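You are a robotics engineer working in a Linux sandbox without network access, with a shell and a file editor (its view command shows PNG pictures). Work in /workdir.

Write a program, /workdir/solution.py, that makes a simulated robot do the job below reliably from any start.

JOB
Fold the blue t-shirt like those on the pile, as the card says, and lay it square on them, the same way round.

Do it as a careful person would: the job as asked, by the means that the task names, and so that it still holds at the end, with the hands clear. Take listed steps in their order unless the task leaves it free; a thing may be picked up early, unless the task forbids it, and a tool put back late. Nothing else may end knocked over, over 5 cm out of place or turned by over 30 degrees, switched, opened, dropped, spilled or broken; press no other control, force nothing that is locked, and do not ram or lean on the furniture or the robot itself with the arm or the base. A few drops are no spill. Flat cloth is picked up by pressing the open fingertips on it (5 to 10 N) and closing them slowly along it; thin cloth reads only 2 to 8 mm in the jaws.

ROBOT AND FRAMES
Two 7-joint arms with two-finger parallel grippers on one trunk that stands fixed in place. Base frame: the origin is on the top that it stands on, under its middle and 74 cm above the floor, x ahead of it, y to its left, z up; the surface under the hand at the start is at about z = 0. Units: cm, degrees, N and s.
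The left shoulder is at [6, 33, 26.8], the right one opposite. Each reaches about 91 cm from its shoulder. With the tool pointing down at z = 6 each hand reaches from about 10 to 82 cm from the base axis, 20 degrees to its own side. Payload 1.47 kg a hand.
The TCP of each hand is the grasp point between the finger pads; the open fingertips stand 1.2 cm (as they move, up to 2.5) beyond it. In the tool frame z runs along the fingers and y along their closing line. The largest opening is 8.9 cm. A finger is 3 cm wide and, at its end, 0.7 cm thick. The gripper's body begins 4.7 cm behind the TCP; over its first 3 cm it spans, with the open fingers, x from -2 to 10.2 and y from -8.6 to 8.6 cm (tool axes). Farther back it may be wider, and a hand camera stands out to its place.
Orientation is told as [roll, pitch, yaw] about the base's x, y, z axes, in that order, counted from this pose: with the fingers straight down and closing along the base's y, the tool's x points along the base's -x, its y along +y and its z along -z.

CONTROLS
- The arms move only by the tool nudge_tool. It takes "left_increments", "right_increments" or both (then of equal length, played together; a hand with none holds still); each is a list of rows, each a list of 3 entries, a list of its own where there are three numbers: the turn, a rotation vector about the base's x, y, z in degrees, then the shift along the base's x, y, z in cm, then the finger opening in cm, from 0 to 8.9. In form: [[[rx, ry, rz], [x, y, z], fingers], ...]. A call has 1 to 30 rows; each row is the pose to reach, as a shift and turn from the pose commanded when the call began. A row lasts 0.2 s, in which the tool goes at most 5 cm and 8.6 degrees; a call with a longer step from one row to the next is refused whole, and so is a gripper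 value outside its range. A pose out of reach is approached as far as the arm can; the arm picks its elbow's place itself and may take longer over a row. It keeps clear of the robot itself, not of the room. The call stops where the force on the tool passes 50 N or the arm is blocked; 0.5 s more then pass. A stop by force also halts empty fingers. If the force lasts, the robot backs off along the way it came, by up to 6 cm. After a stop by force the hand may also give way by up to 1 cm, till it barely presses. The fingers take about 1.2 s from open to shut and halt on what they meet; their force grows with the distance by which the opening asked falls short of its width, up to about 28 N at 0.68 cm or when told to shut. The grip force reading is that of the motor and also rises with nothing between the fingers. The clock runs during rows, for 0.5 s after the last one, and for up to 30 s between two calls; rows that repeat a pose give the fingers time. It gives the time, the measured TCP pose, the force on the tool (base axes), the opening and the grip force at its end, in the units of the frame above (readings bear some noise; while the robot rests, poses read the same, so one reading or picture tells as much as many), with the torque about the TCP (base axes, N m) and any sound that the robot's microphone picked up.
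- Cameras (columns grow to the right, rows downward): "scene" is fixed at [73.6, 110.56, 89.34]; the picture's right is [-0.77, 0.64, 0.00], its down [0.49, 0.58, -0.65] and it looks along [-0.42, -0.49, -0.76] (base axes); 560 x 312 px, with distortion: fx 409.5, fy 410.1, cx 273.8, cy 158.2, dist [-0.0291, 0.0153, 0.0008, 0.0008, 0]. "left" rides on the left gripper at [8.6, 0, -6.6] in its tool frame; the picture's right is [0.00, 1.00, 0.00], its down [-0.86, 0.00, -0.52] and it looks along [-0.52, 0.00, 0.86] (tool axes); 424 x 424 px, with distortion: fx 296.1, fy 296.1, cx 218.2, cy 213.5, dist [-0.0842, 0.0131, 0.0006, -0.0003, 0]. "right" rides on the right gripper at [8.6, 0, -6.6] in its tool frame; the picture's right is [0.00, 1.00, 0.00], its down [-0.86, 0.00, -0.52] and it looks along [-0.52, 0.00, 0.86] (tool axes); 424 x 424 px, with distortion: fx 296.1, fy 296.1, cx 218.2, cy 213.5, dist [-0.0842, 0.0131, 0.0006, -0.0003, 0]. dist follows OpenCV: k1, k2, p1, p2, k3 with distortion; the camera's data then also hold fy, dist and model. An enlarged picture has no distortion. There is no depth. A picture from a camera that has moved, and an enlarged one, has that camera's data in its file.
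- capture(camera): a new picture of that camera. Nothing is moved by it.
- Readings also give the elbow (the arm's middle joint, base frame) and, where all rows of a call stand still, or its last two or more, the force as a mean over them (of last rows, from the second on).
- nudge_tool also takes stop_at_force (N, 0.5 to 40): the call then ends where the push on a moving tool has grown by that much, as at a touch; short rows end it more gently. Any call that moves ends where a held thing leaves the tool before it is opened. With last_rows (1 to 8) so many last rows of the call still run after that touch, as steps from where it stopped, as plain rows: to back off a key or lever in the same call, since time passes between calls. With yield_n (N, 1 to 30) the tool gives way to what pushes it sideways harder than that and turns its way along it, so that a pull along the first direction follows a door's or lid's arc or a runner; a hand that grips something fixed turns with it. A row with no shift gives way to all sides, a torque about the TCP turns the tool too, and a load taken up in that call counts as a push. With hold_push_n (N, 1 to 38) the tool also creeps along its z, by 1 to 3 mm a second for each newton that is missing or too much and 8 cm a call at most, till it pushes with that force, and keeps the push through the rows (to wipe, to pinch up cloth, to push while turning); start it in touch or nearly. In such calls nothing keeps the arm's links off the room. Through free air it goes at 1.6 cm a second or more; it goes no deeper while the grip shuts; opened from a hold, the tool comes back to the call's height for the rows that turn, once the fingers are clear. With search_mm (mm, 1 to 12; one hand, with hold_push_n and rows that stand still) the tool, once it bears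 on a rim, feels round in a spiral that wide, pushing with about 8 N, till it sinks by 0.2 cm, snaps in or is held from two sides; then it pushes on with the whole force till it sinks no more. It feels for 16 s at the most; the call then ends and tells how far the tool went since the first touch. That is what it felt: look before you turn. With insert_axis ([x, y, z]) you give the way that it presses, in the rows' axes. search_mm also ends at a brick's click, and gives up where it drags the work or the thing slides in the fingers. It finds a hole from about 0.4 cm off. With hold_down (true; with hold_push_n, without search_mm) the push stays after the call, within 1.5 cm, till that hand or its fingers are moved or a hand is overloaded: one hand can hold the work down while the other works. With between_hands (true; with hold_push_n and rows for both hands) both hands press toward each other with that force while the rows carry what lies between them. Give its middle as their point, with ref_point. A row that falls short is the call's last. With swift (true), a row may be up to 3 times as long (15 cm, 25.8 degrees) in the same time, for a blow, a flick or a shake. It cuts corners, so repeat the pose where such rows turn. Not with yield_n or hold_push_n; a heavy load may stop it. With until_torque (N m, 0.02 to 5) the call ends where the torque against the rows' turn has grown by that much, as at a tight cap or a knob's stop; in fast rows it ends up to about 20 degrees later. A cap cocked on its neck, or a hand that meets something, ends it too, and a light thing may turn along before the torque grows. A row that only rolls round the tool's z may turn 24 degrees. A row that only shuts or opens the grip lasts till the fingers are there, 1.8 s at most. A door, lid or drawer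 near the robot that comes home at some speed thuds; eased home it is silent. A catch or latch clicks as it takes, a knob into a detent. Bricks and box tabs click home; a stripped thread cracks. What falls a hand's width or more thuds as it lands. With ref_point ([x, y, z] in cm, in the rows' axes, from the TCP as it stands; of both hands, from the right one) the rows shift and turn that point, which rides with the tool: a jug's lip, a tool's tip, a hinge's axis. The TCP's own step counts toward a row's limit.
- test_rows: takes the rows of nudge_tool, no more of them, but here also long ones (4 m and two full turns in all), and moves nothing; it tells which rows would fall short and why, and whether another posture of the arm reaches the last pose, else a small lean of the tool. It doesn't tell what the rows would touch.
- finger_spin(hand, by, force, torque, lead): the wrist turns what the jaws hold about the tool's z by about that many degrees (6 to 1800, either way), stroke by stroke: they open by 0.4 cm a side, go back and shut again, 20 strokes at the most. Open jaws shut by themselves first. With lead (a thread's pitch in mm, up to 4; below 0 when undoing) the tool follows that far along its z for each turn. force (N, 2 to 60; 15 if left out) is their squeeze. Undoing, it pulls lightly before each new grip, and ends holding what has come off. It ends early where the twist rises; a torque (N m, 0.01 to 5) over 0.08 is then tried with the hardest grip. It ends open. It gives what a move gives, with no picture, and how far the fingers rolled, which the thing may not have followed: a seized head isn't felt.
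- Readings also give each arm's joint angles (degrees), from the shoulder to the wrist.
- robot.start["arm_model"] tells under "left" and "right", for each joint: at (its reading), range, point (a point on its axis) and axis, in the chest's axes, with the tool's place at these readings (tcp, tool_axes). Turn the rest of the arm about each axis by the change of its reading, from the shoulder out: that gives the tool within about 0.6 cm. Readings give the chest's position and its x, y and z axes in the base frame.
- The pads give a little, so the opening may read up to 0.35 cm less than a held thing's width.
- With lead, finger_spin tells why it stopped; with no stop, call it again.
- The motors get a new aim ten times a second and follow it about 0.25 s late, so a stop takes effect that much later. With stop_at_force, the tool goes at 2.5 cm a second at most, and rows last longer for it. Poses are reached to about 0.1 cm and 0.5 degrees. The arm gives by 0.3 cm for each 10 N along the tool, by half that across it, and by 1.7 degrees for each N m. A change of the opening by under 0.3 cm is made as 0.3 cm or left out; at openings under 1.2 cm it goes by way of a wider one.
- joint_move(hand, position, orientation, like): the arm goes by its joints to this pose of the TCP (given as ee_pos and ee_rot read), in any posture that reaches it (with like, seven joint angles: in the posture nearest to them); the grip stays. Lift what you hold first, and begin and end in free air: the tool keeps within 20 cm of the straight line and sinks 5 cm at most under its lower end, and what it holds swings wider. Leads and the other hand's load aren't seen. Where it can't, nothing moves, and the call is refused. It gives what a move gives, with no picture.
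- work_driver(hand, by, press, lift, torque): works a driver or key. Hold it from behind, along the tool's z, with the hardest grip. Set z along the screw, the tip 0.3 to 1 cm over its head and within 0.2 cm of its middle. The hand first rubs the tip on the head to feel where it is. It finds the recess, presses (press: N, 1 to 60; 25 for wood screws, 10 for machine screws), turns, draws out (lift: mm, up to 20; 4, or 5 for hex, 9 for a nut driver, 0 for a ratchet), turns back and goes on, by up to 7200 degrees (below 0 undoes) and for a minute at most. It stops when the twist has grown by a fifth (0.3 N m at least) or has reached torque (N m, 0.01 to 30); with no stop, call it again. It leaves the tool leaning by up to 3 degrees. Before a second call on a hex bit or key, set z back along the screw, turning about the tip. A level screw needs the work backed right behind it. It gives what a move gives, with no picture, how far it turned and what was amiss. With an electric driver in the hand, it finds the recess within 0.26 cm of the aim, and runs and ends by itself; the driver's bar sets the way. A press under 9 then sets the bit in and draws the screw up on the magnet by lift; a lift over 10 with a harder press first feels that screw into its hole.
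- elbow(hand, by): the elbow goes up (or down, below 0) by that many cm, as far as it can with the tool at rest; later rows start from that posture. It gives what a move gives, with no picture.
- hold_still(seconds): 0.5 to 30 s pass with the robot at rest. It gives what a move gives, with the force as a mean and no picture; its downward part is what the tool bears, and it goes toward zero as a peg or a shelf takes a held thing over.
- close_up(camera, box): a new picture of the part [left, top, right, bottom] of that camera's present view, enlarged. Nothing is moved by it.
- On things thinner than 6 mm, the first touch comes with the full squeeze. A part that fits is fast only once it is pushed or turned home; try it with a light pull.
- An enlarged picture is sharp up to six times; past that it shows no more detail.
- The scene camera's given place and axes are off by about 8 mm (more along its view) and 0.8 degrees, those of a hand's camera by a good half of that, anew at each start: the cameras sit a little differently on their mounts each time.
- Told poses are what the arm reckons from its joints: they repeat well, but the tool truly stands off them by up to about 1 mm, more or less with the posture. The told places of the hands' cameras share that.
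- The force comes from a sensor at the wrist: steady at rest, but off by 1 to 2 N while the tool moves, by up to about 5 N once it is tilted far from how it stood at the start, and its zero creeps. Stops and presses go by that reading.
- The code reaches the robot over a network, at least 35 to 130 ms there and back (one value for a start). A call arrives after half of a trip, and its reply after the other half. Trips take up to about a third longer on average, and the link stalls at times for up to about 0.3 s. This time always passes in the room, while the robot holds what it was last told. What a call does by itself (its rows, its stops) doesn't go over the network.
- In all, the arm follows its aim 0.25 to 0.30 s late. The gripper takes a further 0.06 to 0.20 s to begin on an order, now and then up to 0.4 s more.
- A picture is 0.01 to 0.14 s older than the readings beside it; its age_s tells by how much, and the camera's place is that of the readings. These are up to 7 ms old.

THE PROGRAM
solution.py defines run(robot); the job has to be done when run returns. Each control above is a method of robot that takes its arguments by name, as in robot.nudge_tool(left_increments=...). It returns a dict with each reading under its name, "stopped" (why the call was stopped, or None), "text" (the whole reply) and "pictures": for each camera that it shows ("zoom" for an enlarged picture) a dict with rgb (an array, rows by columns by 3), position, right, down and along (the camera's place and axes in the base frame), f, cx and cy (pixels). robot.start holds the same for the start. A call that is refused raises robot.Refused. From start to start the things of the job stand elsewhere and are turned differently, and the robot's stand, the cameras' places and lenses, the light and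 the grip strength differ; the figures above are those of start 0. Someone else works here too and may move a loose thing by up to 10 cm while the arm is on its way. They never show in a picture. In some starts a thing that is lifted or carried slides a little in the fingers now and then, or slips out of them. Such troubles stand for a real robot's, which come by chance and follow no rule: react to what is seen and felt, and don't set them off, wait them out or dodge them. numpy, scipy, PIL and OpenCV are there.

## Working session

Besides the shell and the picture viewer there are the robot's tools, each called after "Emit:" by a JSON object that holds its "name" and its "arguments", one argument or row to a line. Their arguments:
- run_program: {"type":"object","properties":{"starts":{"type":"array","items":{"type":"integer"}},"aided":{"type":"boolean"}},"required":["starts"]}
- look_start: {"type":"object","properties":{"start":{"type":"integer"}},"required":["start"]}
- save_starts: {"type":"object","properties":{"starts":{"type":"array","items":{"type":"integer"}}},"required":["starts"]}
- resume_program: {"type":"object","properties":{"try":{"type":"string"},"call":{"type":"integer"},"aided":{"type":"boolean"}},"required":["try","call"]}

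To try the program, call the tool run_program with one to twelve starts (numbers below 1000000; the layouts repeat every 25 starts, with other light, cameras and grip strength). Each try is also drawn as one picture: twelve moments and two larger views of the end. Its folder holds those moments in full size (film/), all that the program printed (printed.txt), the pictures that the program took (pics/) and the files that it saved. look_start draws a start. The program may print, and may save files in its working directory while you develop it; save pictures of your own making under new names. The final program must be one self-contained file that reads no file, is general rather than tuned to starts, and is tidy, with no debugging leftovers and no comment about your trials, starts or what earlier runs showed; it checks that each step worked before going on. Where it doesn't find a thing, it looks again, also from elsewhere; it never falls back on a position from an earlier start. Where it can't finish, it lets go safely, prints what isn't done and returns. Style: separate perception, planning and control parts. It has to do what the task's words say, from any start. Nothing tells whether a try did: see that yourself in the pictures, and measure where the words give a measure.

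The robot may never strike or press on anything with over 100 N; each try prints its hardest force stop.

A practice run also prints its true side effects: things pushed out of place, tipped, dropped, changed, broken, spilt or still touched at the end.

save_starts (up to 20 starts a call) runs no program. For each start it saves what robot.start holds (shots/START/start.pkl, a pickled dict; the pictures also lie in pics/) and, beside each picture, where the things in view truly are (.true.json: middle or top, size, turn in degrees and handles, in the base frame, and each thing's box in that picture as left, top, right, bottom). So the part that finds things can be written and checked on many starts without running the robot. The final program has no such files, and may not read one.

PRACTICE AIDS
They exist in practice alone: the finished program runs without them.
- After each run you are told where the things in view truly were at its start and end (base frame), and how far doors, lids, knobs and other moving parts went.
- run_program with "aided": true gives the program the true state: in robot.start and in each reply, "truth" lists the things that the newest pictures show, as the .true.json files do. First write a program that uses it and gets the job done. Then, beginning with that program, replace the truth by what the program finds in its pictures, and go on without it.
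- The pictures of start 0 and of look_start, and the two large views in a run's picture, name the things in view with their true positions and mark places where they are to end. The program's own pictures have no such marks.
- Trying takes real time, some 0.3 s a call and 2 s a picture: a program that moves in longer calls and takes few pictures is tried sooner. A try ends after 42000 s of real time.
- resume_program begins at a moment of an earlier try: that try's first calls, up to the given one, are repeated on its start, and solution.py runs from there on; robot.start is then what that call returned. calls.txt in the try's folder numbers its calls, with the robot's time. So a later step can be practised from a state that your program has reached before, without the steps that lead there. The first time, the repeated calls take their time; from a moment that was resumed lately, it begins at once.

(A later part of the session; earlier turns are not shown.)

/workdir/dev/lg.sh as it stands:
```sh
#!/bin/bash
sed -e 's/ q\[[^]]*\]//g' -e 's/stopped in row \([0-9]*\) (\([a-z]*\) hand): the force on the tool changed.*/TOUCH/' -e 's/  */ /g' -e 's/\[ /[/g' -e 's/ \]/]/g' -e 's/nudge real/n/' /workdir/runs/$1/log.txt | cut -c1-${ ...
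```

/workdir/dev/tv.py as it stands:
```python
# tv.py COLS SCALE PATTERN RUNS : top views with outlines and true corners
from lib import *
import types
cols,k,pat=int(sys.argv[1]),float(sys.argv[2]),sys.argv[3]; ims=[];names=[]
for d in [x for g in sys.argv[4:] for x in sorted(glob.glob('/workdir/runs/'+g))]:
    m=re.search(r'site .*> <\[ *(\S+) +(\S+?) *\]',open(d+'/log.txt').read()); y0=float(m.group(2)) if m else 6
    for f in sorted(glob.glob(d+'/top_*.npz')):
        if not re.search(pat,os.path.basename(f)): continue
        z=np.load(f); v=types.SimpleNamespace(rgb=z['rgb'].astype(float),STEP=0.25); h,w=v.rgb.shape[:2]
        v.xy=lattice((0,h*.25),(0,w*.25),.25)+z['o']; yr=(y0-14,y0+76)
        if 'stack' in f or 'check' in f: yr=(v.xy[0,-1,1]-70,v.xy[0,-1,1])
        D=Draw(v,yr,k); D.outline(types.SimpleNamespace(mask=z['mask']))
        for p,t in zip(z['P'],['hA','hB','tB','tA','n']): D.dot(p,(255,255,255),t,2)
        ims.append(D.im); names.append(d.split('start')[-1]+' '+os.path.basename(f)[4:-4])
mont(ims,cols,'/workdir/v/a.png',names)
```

```bash
cd /workdir; dev/lg.sh 013_start122 190; echo; dev/lg.sh 013_start110 190 | head -32; python dev/tv.py 4 1.0 . 013_start122 013_start123 013_start119
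```

```text
Sun Jan 3 11:25:40 2027
>> survey ()
#1 joint real 3 t=3.5 | r [36. -40. 35.] F[0.2 -0.2 0.2] o8.87 
#2 joint real 3 t=7.3 | l [37. 40. 58.] F[1.2 1.4 -0.5] o8.87 
#3 pic left TRUTH [42.4 5.1 0.3] [40.9 -0.1 0.2] [31.3 9. 0.1] [46. 20. 0.1] [40.5 8.1 0.9] open 0.13 top 11.4 
 = find_pile <[64.5 37.4] -35.8 >
#4 n 2 t=10.5 | l [56.3 26.1 56.] F[1.2 0.9 0.3] o8.87 
#5 pic left TRUTH [42.4 5.1 0.3] [40.9 -0.1 0.2] [31.3 9. 0.1] [46. 20. 0.1] [40.5 8.1 0.9] open 0.13 top 11.4 
 = find_pile <[64.8 37.4] -35.8 >
 = find_edge <[83.2 24.1] -45.0 >
#6 n 2 t=12.9 | l [19.8 43.1 57.8] F[0.5 1.2 0.] o8.87 | r [58.5 -15. 35.] F[-0. 0.3 0.] o8.87 
#7 pic left TRUTH [26.4 33.6 0.3] [29. 28.9 0.2] [15.8 28.5 0.1] [18.4 46.7 0.1] [22.9 34.4 0.9] open 0.13 top 11.4 
#8 pic scene TRUTH [26.4 33.6 0.3] [29. 28.9 0.2] [15.8 28.5 0.1] [18.4 46.7 0.1] [22.9 34.4 0.9] open 0.13 top 11.4 
site 41.76337323955341 <[19.3 72.2] 9.2 > <[16.8 7.] 1.8 >
>> take_by_side ()
#9 n 1 t=14.8 | l [19.8 42.9 58.1] F[0.3 0.8 -0.1] o8.87 | r [58.6 -15.1 35.] F[-0. 0.1 0.1] o8.87 
#10 pic left TRUTH [26.4 33.6 0.3] [29. 28.9 0.2] [15.8 28.5 0.1] [18.4 46.7 0.1] [22.9 34.4 0.9] open 0.13 top 11.4 
#11 n 1 t=16.6 | l [22.6 33.7 42.] F[-0.1 1.3 0.1] o8.87 | r [58.6 -15.1 35.] F[-0.1 0.2 0.] o8.87 
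#12 pic left TRUTH [26.4 33.6 0.3] [29. 28.9 0.2] [15.8 28.5 0.1] [18.4 46.7 0.1] [22.9 34.4 0.9] open 0.13 top 11.4 
 = loose_end <[16.3 47.8] 111.2 80>
>> take_end (<[16.3 47.8] 111.2 80>)
#13 n 2 t=19.8 | l [21.7 79.2 42.] F[0.1 1. 0.2] o8.87 
>> pinch (r:Aim([16.9 46.1 0.] y21))
#14 n 61 t=25.4 | r [16.9 46.1 2.3] F[-0.1 0.2 0.3] o4.0 
#15 n 85 t=27.3 | r [16.9 46.1 0.3] F[0.4 0.1 1.9] o4.0 TOUCH
#16 n 86 t=29.1 | r [16.9 46.1 0.3] F[0.1 0.2 3.5] o0.32 
>> take_tail ()
#17 n 245 t=35.8 | r [22.3 38.4 74.8] F[0.1 0.8 -1.7] o0.29 
#18 n 102 t=38.8 | r [24.9 13. 47.8] F[-0.1 0.4 -0.6] o0.29 
#19 n 135 t=42.2 | l [19.8 43.1 58.] F[0.5 0.8 0.] o8.87 
#20 pic left TRUTH [19.3 24.8 3.] [27.6 37. 0.2] [17.2 35.1 0.1] [25.4 13.7 47.1] [27.2 21.9 9.6] open 0.16 top 48.8 
>> pinch (l:Aim([18.3 36.5 0.] y1))
#21 n 152 t=46.0 | l [18.3 36.3 2.2] F[-0.5 0.1 0.] o4.03 
#22 n 75 t=47.8 | l [18.4 36.6 0.5] F[0.4 0. 2.4] o3.89 TOUCH
#23 n 122 t=50.2 | l [18.5 36.6 0.5] F[0.1 -1. 5.6] o0.43 
>> spread (l:56 r:56)
#24 n 243 t=56.3 | l [35.6 72.5 55.8] F[0.8 2.6 -0.3] o0.41 | r [35.7 19.3 55.8] F[-0. 0.6 -0.6] o0.29 
#25 pic scene TRUTH [37.5 27.9 0.2] [37.7 67.4 4.1] [35.5 73.1 53.4] [36.3 20.2 55.5] [40.6 53.3 40.1] open 0.14 top 58.3 
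#26 n 108 t=59.6 | l [35.8 77.7 56.1] F[0.9 1.3 -0.4] o0.41 | r [35.7 14.2 56.1] F[0.1 2.3 -0.4] o0.29 TOUCH
 = spread 63.5
>> drape ()
#27 n 152 t=63.8 | l [7.8 75.8 9.9] F[-0.1 -0.6 -0.2] o0.35 | r [9.7 14.2 8.] F[-0. 1. -0.4] o0.29 
#28 n 79 t=65.4 | l [7.7 75.6 21.9] F[0. -0.3 -0.3] o2.49 
 = drape l:[7.8 75.7] r:[9.8 14.2]
#29 n 119 t=68.4 | l [19.8 43.1 58.] F[0.8 1.4 -0.5] o8.87 
#30 pic left TRUTH [36.8 28.9 0.5] [37.5 68.8 4.1] [10.7 80.3 6.4] [10. 15.3 8.1] [12.6 52.1 2.1] open 0.51 top 10.2 
 = next_grip (hem <[37. 27.5] -51.3 117>)
>> pinch (l:Aim([35.9 28.9 0.] y0))
#31 n 134 t=72.2 | l [36. 28.8 2.2] F[-0.1 -0.1 0.] o3.92 
#32 n 71 t=74.0 | l [35.8 28.9 0.3] F[-0.2 -0.1 1.7] o3.97 TOUCH
#33 n 84 t=75.8 | l [35.8 29. 0.3] F[-0.2 0.5 3.6] o0.32 
>> spread (l:58 r:70)
#34 n 248 t=81.5 | l [35.7 64. 57.9] F[0.8 2.6 -0.1] o0.32 | r [35.8 27.9 70.] F[0.1 0.9 -0.7] o0.29 
#35 pic scene TRUTH [35.7 64.6 58.] [35.7 71.5 14.7] [26.6 26.8 2.] [35.3 28.5 68.7] [35.9 36.6 30.7] open 0.12 top 70.4 
#36 n 141 t=86.5 | l [35.8 73.6 58.] F[1. 1.3 0.3] o0.32 | r [35.8 18.4 70.] F[0.2 2.5 -1.2] o0.29 TOUCH
 = spread 56.5
 = take_by_side 56.5
>> lay_out (56.5)
#37 n 188 t=93.1 | l [14.6 73.2 12.9] F[0.6 -1.3 -0.1] o0.32 | r [13.5 20.6 25.1] F[0.6 1.3 -0.8] o0.29 
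#38 n 53 t=94.7 | l [0.8 73.2 12.9] F[0.2 -1.2 -0.2] o0.32 | r [-0.8 20.6 25.] F[0.3 1. -0.6] o0.29 
#39 pic scene TRUTH [0.8 73.8 12.7] [39.9 77.9 0.6] [44. 30.4 -15.7] [-1.4 21. 23.6] [25.3 16.8 0.2] open 0.73 top 25.9 PILE [19.5 72.] 9.0
 = fit_open_shirt (<[22. 10.3] -1.1 > 1.1)
#40 n 126 t=98.0 | l [6.4 68. 5.6] F[-0.3 -0.1 0.6] o0.32 | r [21.4 21.8 2.4] F[-0.1 0.2 0.3] o0.29 
#41 n 55 t=100.6 | l [9.4 68.2 17.6] F[0.3 -0.1 -0.2] o2.52 | r [24.4 21.9 14.5] F[0.4 0.3 0.] o2.49 
>> fold_outer_side ()
#42 n 3 t=103.7 | l [19.8 42.9 58.] F[0.2 0.9 0.] o8.87 
#43 pic left TRUTH [8. 69.1 5.9] [39.7 77.9 0.7] [43.8 30.4 -16.2] [20.7 23. 2.] [26.3 16.4 0.2] open 0.67 top 7.5 
 = fit_strip <[19.7 15.9] -1.2 >
>> pinch (l:Aim([38.1 75.7 3.9] y89) r:Aim([39. 27.5 0.] y89))
#44 n 4 t=108.8 | l [38.1 75.8 6.2] F[-0.4 0.8 0.] o3.51 | r [38.9 27.5 2.2] F[0.4 0.2 0.] o3.36 
#45 n 36 t=110.6 | l [38.2 75.8 4.5] F[-0.2 0.2 0.8] o3.51 TOUCH
#46 n 46 t=112.5 | r [39. 27.6 0.2] F[0.3 0.3 1.6] o3.36 TOUCH
#47 n 142 t=118.3 | l [38.2 75.8 4.4] F[0.1 0.6 -0.4] o0.0 | r [38.9 27.4 0.2] F[0. 0. 2.9] o0.43 
!! pinch Trouble('the left hand has no cloth in it')
!! fold_outer_side Trouble('the left hand has no cloth in it')
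try: r=f(*a,**k)
 ~^^^^^^^^
 File "solution.py", line 769, in pinch
 self.carry({hand: Aim(arms.aims[hand].tip - 0.08 * UP) for hand in grips},
 ~~~~~~~~~~^^^^^^^^^^^^^^^^^^^^^^^^^^^^^^^^^^^^^^^^^^^^^^^^^^^^^^^^^^^^^^^^
 {hand: Aim(opening=0) for hand in grips})
 ^^^^^^^^^^^^^^^^^^^^^^^^^^^^^^^^^^^^^^^^^
 File "solution.py", line 1073, in _dcarry
 try: _carry(j,*st,**k)
 ~~~~~~^^^^^^^^^^^
 File "solution.py", line 757, in carry
 raise Trouble(f"the {hand} hand has no cloth in it")
<run_path>.Trouble: the left hand has no cloth in it

#48 pic scene TRUTH [8. 68.9 5.9] [39.8 77.9 0.5] [44.1 29.2 -14.9] [21.8 23.2 2.] [27.6 16.6 0.2] open 0.66 top 7.3 PILE [19.5 72.] 9.0
END Sun Jan 3 12:18:00 2027

Sun Jan 3 11:25:39 2027
>> survey ()
#1 joint real 3 t=3.6 | r [36. -40. 34.9] F[0.2 0.1 -0.3] o8.88 
#2 joint real 3 t=7.1 | l [37. 40. 57.9] F[-0.5 -0.4 -0.2] o8.88 
#3 pic left TRUTH [26.2 2. 0.3] [24.8 -3.2 0.2] [15.1 5.9 0.1] [29.9 16.9 0.1] [24.3 5. 0.9] open 0.13 top 11.4 
 = find_pile <[52.1 24.1] -44.0 >
#4 n 3 t=10.7 | l [42.4 14.1 56.1] F[-0.1 -0.2 0.4] o8.88 
#5 pic left TRUTH [26.2 2. 0.3] [24.8 -3.2 0.2] [15.1 5.9 0.1] [29.9 16.9 0.1] [24.3 5. 0.9] open 0.13 top 11.4 
 = find_pile <[52.3 23.7] -43.7 >
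 = find_edge <[68.1 8.6] -44.6 >
#6 n 2 t=12.9 | l [20.4 32. 57.9] F[0.4 -0.2 0.2] o8.88 | r [58.5 -15.2 35.1] F[-0. -0.1 -0.1] o8.88 
#7 pic left TRUTH [17.2 19.8 0.3] [19.9 15.1 0.2] [6.6 14.8 0.1] [9.4 33. 0.1] [13.8 20.6 0.9] open 0.13 top 11.4 
#8 pic scene TRUTH [17.2 19.8 0.3] [19.9 15.1 0.2] [6.6 14.8 0.1] [9.4 33. 0.1] [13.8 20.6 0.9] open 0.13 top 11.4 
site 42.44068161344298 <[20.5 53.6] 0.9 > <[22.4 -4.] 6.6 >
>> take_by_side ()
#9 n 1 t=14.8 | l [20.4 32. 58.1] F[0.2 -0.4 0.1] o8.88 | r [58.4 -15.4 34.9] F[0.2 -0.1 -0.1] o8.88 
#10 pic left TRUTH [17.2 19.8 0.3] [19.9 15.1 0.2] [6.6 14.8 0.1] [9.4 33. 0.1] [13.8 20.6 0.9] open 0.13 top 11.4 
#11 n 2 t=16.7 | l [13.7 20.1 42.] F[0.1 -0.3 0.6] o8.88 | r [58.4 -15.2 35.] F[-0.1 -0.5 0.1] o8.88 
#12 pic left TRUTH [17.2 19.8 0.3] [19.9 15.1 0.2] [6.6 14.8 0.1] [9.4 33. 0.1] [13.8 20.6 0.9] open 0.13 top 11.4 
 = loose_end <[20.9 55.8] 11.7 71>
>> take_end (<[20.9 55.8] 11.7 71>)
#13 n 3 t=20.3 | l [22.5 63. 42.1] F[0.1 -0.3 -0.1] o8.88 
>> pinch (r:Aim([19.2 55.4 3.9] y102))
#14 n 4 t=25.4 | r [19.1 55.5 6.2] F[-0.1 -0.3 0.4] o4.0 
#15 n 3 t=27.3 | r [19.2 55.3 4.] F[0.1 -0.3 0.3] o4.0 TOUCH
#16 n 4 t=28.9 | r [19.2 55.3 4.] F[-0.6 -0.6 1.4] o0.0 
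!! pinch Trouble('the right hand has no cloth in it')
!! take_end Trouble('the right hand has no cloth in it')
!! take_by_side Trouble('the right hand has no cloth in it')
>> put_down ()
#17 n 4 t=31.0 | l [22.5 63.1 41.8] F[0.1 0.1 0.] o8.88 
#18 n 6 t=36.6 | r [58.4 -15.4 35.] F[-0.1 0. 0.] o8.88 
```

View /workdir/v/a.png

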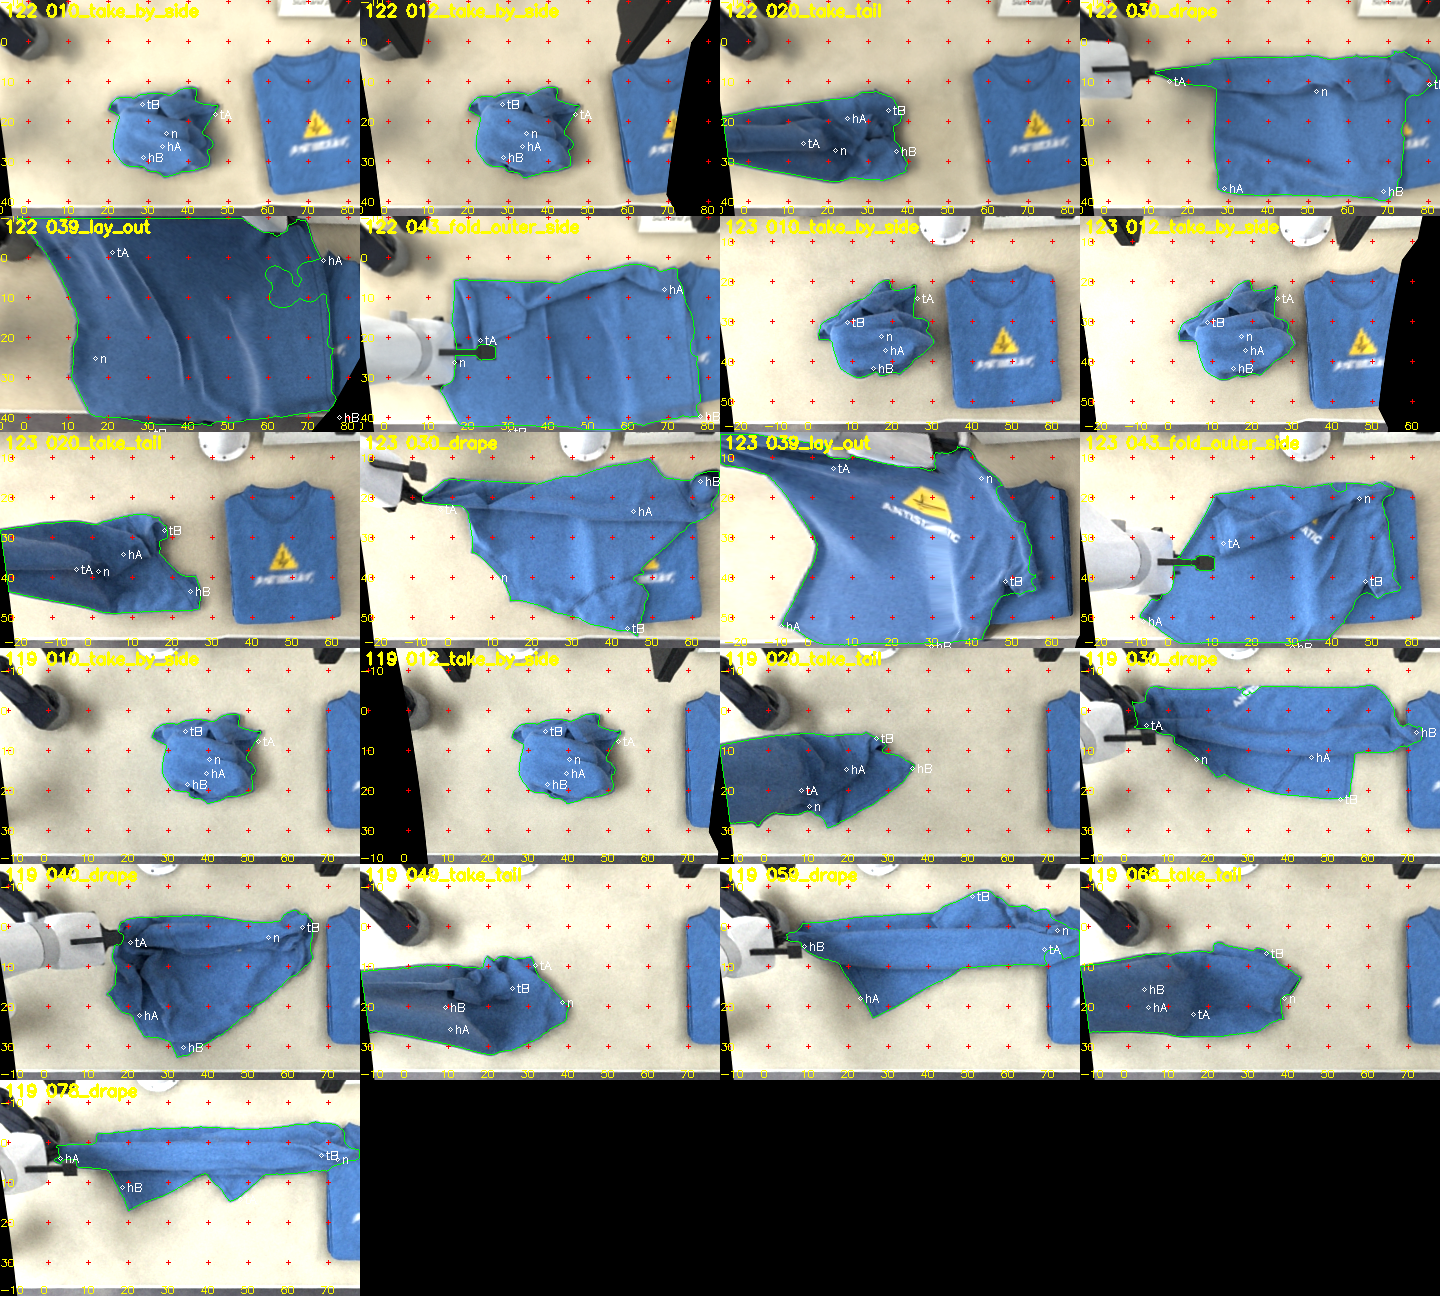

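```bash
cd /workdir && wc -l src/*.py dev/*.py && cat src/a_base.py
```

```text
  201 src/a_base.py
  151 src/b_sight.py
  192 src/c_plan.py
  158 src/d_control.py
  298 src/e_job.py
    9 dev/bb.py
   82 dev/dbg.py
   12 dev/e1.py
   11 dev/e2.py
   30 dev/e3.py
   38 dev/e4.py
   60 dev/e5.py
   38 dev/e6.py
   58 dev/e7.py
   13 dev/f1.py
   37 dev/geo.py
   34 dev/job0.py
   25 dev/lay25.py
   25 dev/lib.py
   88 dev/lib0.py
   36 dev/mock.py
   12 dev/mont.py
   17 dev/p1.py
   17 dev/rect.py
   10 dev/sc.py
    8 dev/sn.py
    7 dev/t1.py
   15 dev/t2.py
   17 dev/tops.py
   15 dev/tv.py
 1714 total
import numpy as np
import cv2
from scipy import ndimage, optimize
from scipy.spatial.transform import Rotation

HANDS = ("left", "right")
UP = np.array([0.0, 0.0, 1.0])
PILE_TOP = 3.9
PILE_HALF = np.array([18.3, 14.3])
PRINT_ON_PILE = np.array([2.1, -0.3])

# The open shirt: x across it from its middle line, y from the collar to the hem.
SLEEVE_TIP = np.array([35.5, 14.5])
HEM_CORNER = np.array([21.3, 63.0])
SHOULDER_LINE = np.array([[0, 2.0], [7.6, 0.3], [9.0, 1.5], [13.7, 3.3], [19.0, 5.5], SLEEVE_TIP])
SIDE_SEAM = np.array([[23.0, 27.0], HEM_CORNER])
FOLD_HALF = 14.0
FOLD_TRAVEL = 58.5


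class Trouble(Exception):
    """A step did not work."""


def unit(v):
    v = np.asarray(v, float)
    return v / (np.linalg.norm(v) + 1e-9)


def heading(degrees):
    return np.array([np.cos(np.radians(degrees)), np.sin(np.radians(degrees))])


def bearing(v):
    return float(np.degrees(np.arctan2(v[1], v[0])))


def wrap(degrees, period=360.0):
    return (degrees + period / 2) % period - period / 2


def at(xy, z):
    return np.array([xy[0], xy[1], z], float)


def spin(degrees):
    return Rotation.from_euler("z", degrees, degrees=True)


class Placement:
    """A place and a turn in the table's plane."""

    def __init__(self, origin, angle):
        self.origin = np.asarray(origin, float)
        self.angle = float(angle)
        self.axes = np.array([heading(angle), heading(angle + 90)])

    def outer(self, points):
        return np.asarray(points, float) @ self.axes + self.origin

    def inner(self, points):
        return (np.asarray(points, float) - self.origin) @ self.axes.T


# ---------------------------------------------------------------- perception

class Picture:
    """A camera picture with its geometry, turned into the working frame."""

    def __init__(self, data, to_frame):
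        self.rgb = np.ascontiguousarray(data["rgb"])
        self.position = to_frame.apply(np.array(data["position"], float))
        self.axes = to_frame.apply(np.array([data["right"], data["down"], data["along"]], float))
        self.focal = np.array([data["f"], data.get("fy", data["f"])], float)
        self.centre = np.array([data["cx"], data["cy"]], float)
        self.dist = np.array(data.get("dist", np.zeros(5)), float)

    def project(self, points):
        seen = (np.asarray(points, float) - self.position) @ self.axes.T
        depth = np.maximum(seen[..., 2], 1e-3)
        x, y = seen[..., 0] / depth, seen[..., 1] / depth
        r2 = np.minimum(x * x + y * y, 2.0)
        k1, k2, p1, p2, k3 = self.dist
        gain = 1 + r2 * (k1 + r2 * (k2 + r2 * k3))
        bent = np.stack([x * gain + 2 * p1 * x * y + p2 * (r2 + 2 * x * x),
                         y * gain + p1 * (r2 + 2 * y * y) + 2 * p2 * x * y], -1)
        return np.where((r2 < 2.0)[..., None], bent * self.focal + self.centre, -1e4)

    def colours(self, points):
        """Colours at a grid of points; black where the picture does not show them."""
        pixels = self.project(points).astype(np.float32)
        return cv2.remap(self.rgb, pixels[..., 0], pixels[..., 1], cv2.INTER_LINEAR).astype(np.float32)


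def lattice(x_range, y_range, step):
    xs, ys = np.arange(*x_range, step), np.arange(*y_range, step)
    return np.stack(np.meshgrid(xs, ys, indexing="ij"), -1)


def raised(xy, z):
    return np.concatenate([xy, np.broadcast_to(z, xy.shape[:-1])[..., None]], -1)


def blueness(rgb):
    return (rgb[..., 2] - rgb[..., 0]) / (rgb[..., 2] + rgb[..., 0] + 12.0)


def is_blue(rgb):
    return blueness(rgb) > 0.19


def is_yellow(rgb):
    return (blueness(rgb) < -0.3) & (rgb[..., 1] > 0.65 * rgb[..., 0])


def robust_line(t, values, tolerance=0.4, steepest=0.3):
    """Slope, offset and inlier count of the line that most of the samples lie on."""
    t, values = np.asarray(t, float), np.asarray(values, float)
    if len(t) < 8:
        return 0.0, 0.0, 0
    picks = np.linspace(0, len(t) - 1, min(len(t), 16)).astype(int)
    best = np.zeros(len(t), bool)
    for i in picks:
        for j in picks[picks > i]:
            slope = (values[j] - values[i]) / (t[j] - t[i] + 1e-9)
            near = abs(values - values[i] - slope * (t - t[i])) < tolerance
            if abs(slope) < steepest and near.sum() > best.sum():
                best = near
    if best.sum() < 4:
        return 0.0, 0.0, 0
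    slope, offset = np.polyfit(t[best], values[best], 1)
    return slope, offset, int(best.sum())


def find_prints(rgb, xy, step):
    """Chest prints in a top view: origin on the yellow sign, x toward the lettering under it."""
    blue = is_blue(rgb)
    labels, count = ndimage.label(ndimage.binary_closing(is_yellow(rgb), iterations=2))
    prints = []
    for index in range(1, count + 1):
        sign = labels == index
        if not 12 < sign.sum() * step ** 2 < 45:
            continue
        middle = xy[sign].mean(0)
        distance = np.linalg.norm(xy - middle, axis=-1)
        ring = (distance > 5) & (distance < 10)
        if blue[ring].mean() < 0.6:
            continue
        cloth = np.median(rgb[ring & blue], axis=0)
        pale = (distance < 10.5) & (rgb[..., 0] > 1.6 * cloth[0]) & (rgb[..., 2] > 1.05 * cloth[2])
        if pale.sum() * step ** 2 < 8:
            continue
        letters = xy[pale]
        normal = np.linalg.eigh(np.cov(letters.T))[1][:, 0]
        prints.append(Placement(middle, bearing(normal * np.sign(normal @ (letters.mean(0) - middle)))))
    return prints


def side_of(picture, frame, outward, span, reach, height):
    """Turn and distance of a straight side of something blue, going outward from the frame's origin."""
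    side = Placement(frame.origin, frame.angle + outward)
    grid = lattice(reach, span, 0.15)
    rgb = picture.colours(raised(side.outer(grid), height))
    bare = ~is_blue(rgb)
    first = bare.argmax(0)
    good = bare.any(0) & (first > 0)
    slope, offset, count = robust_line(grid[0, good, 1], grid[first[good], 0, 0], 0.3)
    return -np.degrees(np.arctan(slope)), offset, count / grid.shape[1]


def find_pile(picture, near=None):
    """The top shirt of the pile: origin in its middle, x from the collar to the fold."""
    xy = lattice((-20, 110), (-70, 110), 0.3)
    for mark in find_prints(picture.colours(raised(xy, PILE_TOP)), xy, 0.3):
        rough = Placement(mark.outer(-PRINT_ON_PILE), mark.angle)
        if near is not None and np.linalg.norm(rough.origin - near) > 16:
            continue
        sides = [side_of(picture, rough, 90, (-14, 10), (10, 19), PILE_TOP),
                 side_of(picture, rough, -90, (-10, 14), (10, 19), PILE_TOP),
                 side_of(picture, rough, 0, (-11, 11), (13, 22), PILE_TOP)]
        turns = [turn for turn, _, share in sides if share > 0.5]
        if len(turns) >= 2:
            mark = Placement(mark.origin, mark.angle + np.mean(turns))
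            return Placement(mark.outer(-PRINT_ON_PILE), mark.angle)
    return None


def find_edge(picture, pile):
    """The table's edge that runs past the pile's fold: origin on it, x pointing off the table."""
    grid = lattice((5, 45), (-70, 25), 0.25)
    rgb = cv2.GaussianBlur(picture.colours(raised(pile.outer(grid), 0.0)), (0, 0), 1.0)
    light = rgb.sum(-1)
    usable = ndimage.binary_erosion((light > 0) & ~is_blue(rgb), iterations=5)
    drop = np.where(usable[4:-4], (light[:-8] - light[8:]) / (light[:-8] + light[8:] + 1), 0)
    steep = np.where(drop > 0.22, light[3:-5] - light[5:-3], 0)
    good = steep.max(0) > 0
    slope, offset, count = robust_line(grid[0, good, 1], grid[steep.argmax(0)[good] + 4, 0, 0])
    if count < 60:
        return None
    return Placement(pile.outer([offset, 0]), pile.angle - np.degrees(np.arctan(slope)))
```

```bash
cd /workdir && cat src/b_sight.py
```

```text
def blurred(image, sigma):
    return cv2.GaussianBlur(image.astype(np.float32), (0, 0), sigma)


def disc(radius):
    return cv2.getStructuringElement(cv2.MORPH_ELLIPSE, (2 * radius + 1, 2 * radius + 1))


class TopView:
    """What a picture shows of the table and the pile, as seen from straight above."""

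    STEP = 0.25
    TINT_GAP = 0.03

    def __init__(self, picture, site, thickness=0.5):
        self.xy = lattice((site.edge - 52, site.edge + 2), (-60, site.pile.origin[1] + 30), self.STEP)
        self.rgb = picture.colours(raised(self.xy, site.height(self.xy) + thickness))
        self.blue = is_blue(self.rgb)
        self.near_pile = site.pile_gap(self.xy) < 5.0
        core = ndimage.binary_erosion(self.blue, iterations=2)
        logs = np.log(self.rgb + 5)
        self.tint = blurred((logs[..., 0] - logs[..., 1]) * core, 2.0) / (blurred(core, 2.0) + 1e-6)
        self.light = blurred(logs.mean(-1), 1.5)

    def shirt(self, bare):
        """The loose shirt. It is a little greyer than the pile, which the view 'bare' shows uncovered."""
        pile = ndimage.binary_dilation(bare.pile_mask(), disc(2))
        brighter = self.light - bare.light
        brighter -= np.median(brighter[bare.near_pile & ~self.blue & ~bare.blue])
        covered = (self.tint - bare.tint > self.TINT_GAP) | (brighter > 0.15) | (self.tint - bare.tint < -0.06)
        loose = ndimage.binary_opening(self.blue & (covered | ~pile), disc(2))
        loose |= self.blue & np.where(pile, ndimage.binary_closing(loose, disc(8)),
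                                      ndimage.binary_dilation(loose, disc(3)))
        labels, count = ndimage.label(ndimage.binary_closing(loose, disc(2)))
        sizes = np.bincount(labels.ravel())[1:]
        if count == 0 or sizes.max() * self.STEP ** 2 < 100:
            raise Trouble("the shirt is not in view")
        return Outline(self, ndimage.binary_fill_holes(labels == 1 + sizes.argmax()))

    def pile_mask(self):
        labels = ndimage.label(self.blue & self.near_pile)[0]
        return labels == 1 + np.bincount(labels.ravel(), minlength=2)[1:].argmax()

    def yellow_near(self, point, radius):
        near = np.linalg.norm(self.xy - point, axis=-1) < radius
        return (is_yellow(self.rgb) & near).sum() * self.STEP ** 2


class Outline:
    """The shape of the shirt on the table."""

    def __init__(self, view, mask):
        self.view, self.mask = view, mask
        self.points = view.xy[mask]
        self.depths = view.STEP * (ndimage.distance_transform_edt(mask) - ndimage.distance_transform_edt(~mask))

    def depth(self, points):
        """How far points lie inside the outline; below zero outside."""
        index = (np.asarray(points, float) - self.view.xy[0, 0]) / self.view.STEP
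        return ndimage.map_coordinates(self.depths, np.moveaxis(index, -1, 0), order=1, mode="nearest")

    def corners(self, radius=4.5):
        """Points of the outline that stick out."""
        contours = cv2.findContours(self.mask.astype(np.uint8), cv2.RETR_EXTERNAL, cv2.CHAIN_APPROX_NONE)[0]
        columns, rows = max(contours, key=len)[:, 0].T
        window = disc(int(radius / self.view.STEP)).astype(np.float32)
        fills = cv2.filter2D(self.mask.astype(np.float32), -1, window / window.sum(),
                             borderType=cv2.BORDER_CONSTANT)[rows, columns]
        found = []
        for index in np.argsort(fills):
            point = self.view.xy[rows[index], columns[index]]
            if found and fills[index] > 0.42:
                break
            if all(np.linalg.norm(point - other.origin) > radius for other in found):
                behind = self.points[np.linalg.norm(self.points - point, axis=1) < radius].mean(0)
                found.append(Corner(point, bearing(point - behind), 360 * fills[index]))
        return found

    def reach(self, frame, outward, span):
        """For lines side by side, how far the shirt reaches from the frame's origin in that direction."""
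        grid = lattice((-10, 75), span, 0.25)
        inside = self.depth(Placement(frame.origin, frame.angle + outward).outer(grid)) > 0
        return grid[0, :, 1], np.where(inside, grid[..., 0], grid[0, 0, 0]).max(0)

    def side(self, frame, outward, span):
        """The straight side in that direction: origin on it, x pointing away from the shirt."""
        slope, offset, count = robust_line(*self.reach(frame, outward, span), tolerance=0.8)
        if count == 0:
            raise Trouble("the shirt has no straight side there")
        looking = Placement(frame.origin, frame.angle + outward)
        return Placement(looking.outer([offset, 0]), looking.angle - np.degrees(np.arctan(slope)))


class Corner(Placement):
    """A corner of the shirt's outline, with x pointing outward; its width is an angle."""

    def __init__(self, origin, angle, width):
        super().__init__(origin, angle)
        self.width = width


def along(line, spacing=1.0):
    lengths = np.concatenate([[0], np.cumsum(np.linalg.norm(np.diff(line, axis=0), axis=1))])
    steps = np.arange(0, lengths[-1], spacing)
    return np.stack([np.interp(steps, lengths, line[:, 0]), np.interp(steps, lengths, line[:, 1])], -1)


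def fit_open_shirt(outline, guess, edge):
    """Place of the spread shirt by its shoulders and outer side, and by how much it misses that shape."""
    seam = along(SIDE_SEAM)
    marks = np.concatenate([along(SHOULDER_LINE[:4])[:-3] * [-1, 1], along(SHOULDER_LINE), seam[5:-3]])

    def misses(pose):
        points = Placement(pose[:2], pose[2]).outer(marks)
        return outline.depth(points) * np.clip((edge - 1.5 - points[:, 0]) / 2, 0, 1)

    first = np.array([*guess.origin, guess.angle])
    fit = optimize.least_squares(lambda pose: np.append(misses(pose), 0.15 * (pose - first)), first,
                                 loss="soft_l1", diff_step=1e-3).x
    return Placement(fit[:2], fit[2]), float(abs(ndimage.median_filter(misses(fit), 5)).max())


def fit_strip(outline, guess):
    """The shirt with its inner side folded in: origin at the collar, on the middle line of the finished fold."""
    fold = outline.side(guess, 180, (-56, -9))
    strip = Placement(fold.outer([-FOLD_HALF, 0]), wrap(fold.angle - 180))
    collar = np.percentile(outline.reach(strip, -90, (-10, 10))[1], 92)
    return Placement(strip.outer([0, -collar]), strip.angle)


class Parcel(Placement):
    """The folded shirt: origin in its middle, x from the collar to the fold."""

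    def __init__(self, outline, rough_angle):
        rough = Placement(outline.points.mean(0), rough_angle)
        turns = [outline.side(rough, outward, (-9, 9)).angle - outward for outward in (0, 90, -90)]
        frame = Placement(rough.origin, np.mean(turns))
        low, high = np.percentile(frame.inner(outline.points), [0.2, 99.8], axis=0)
        super().__init__(frame.outer((low + high) / 2), frame.angle)
        self.size = high - low
        self.outline = outline


def find_parcel(outline):
    view = outline.view
    marks = [mark for mark in find_prints(view.rgb, view.xy, view.STEP) if outline.depth([mark.origin])[0] > 5]
    if not marks:
        raise Trouble("the folded shirt does not show its front")
    return Parcel(outline, marks[0].angle)
```

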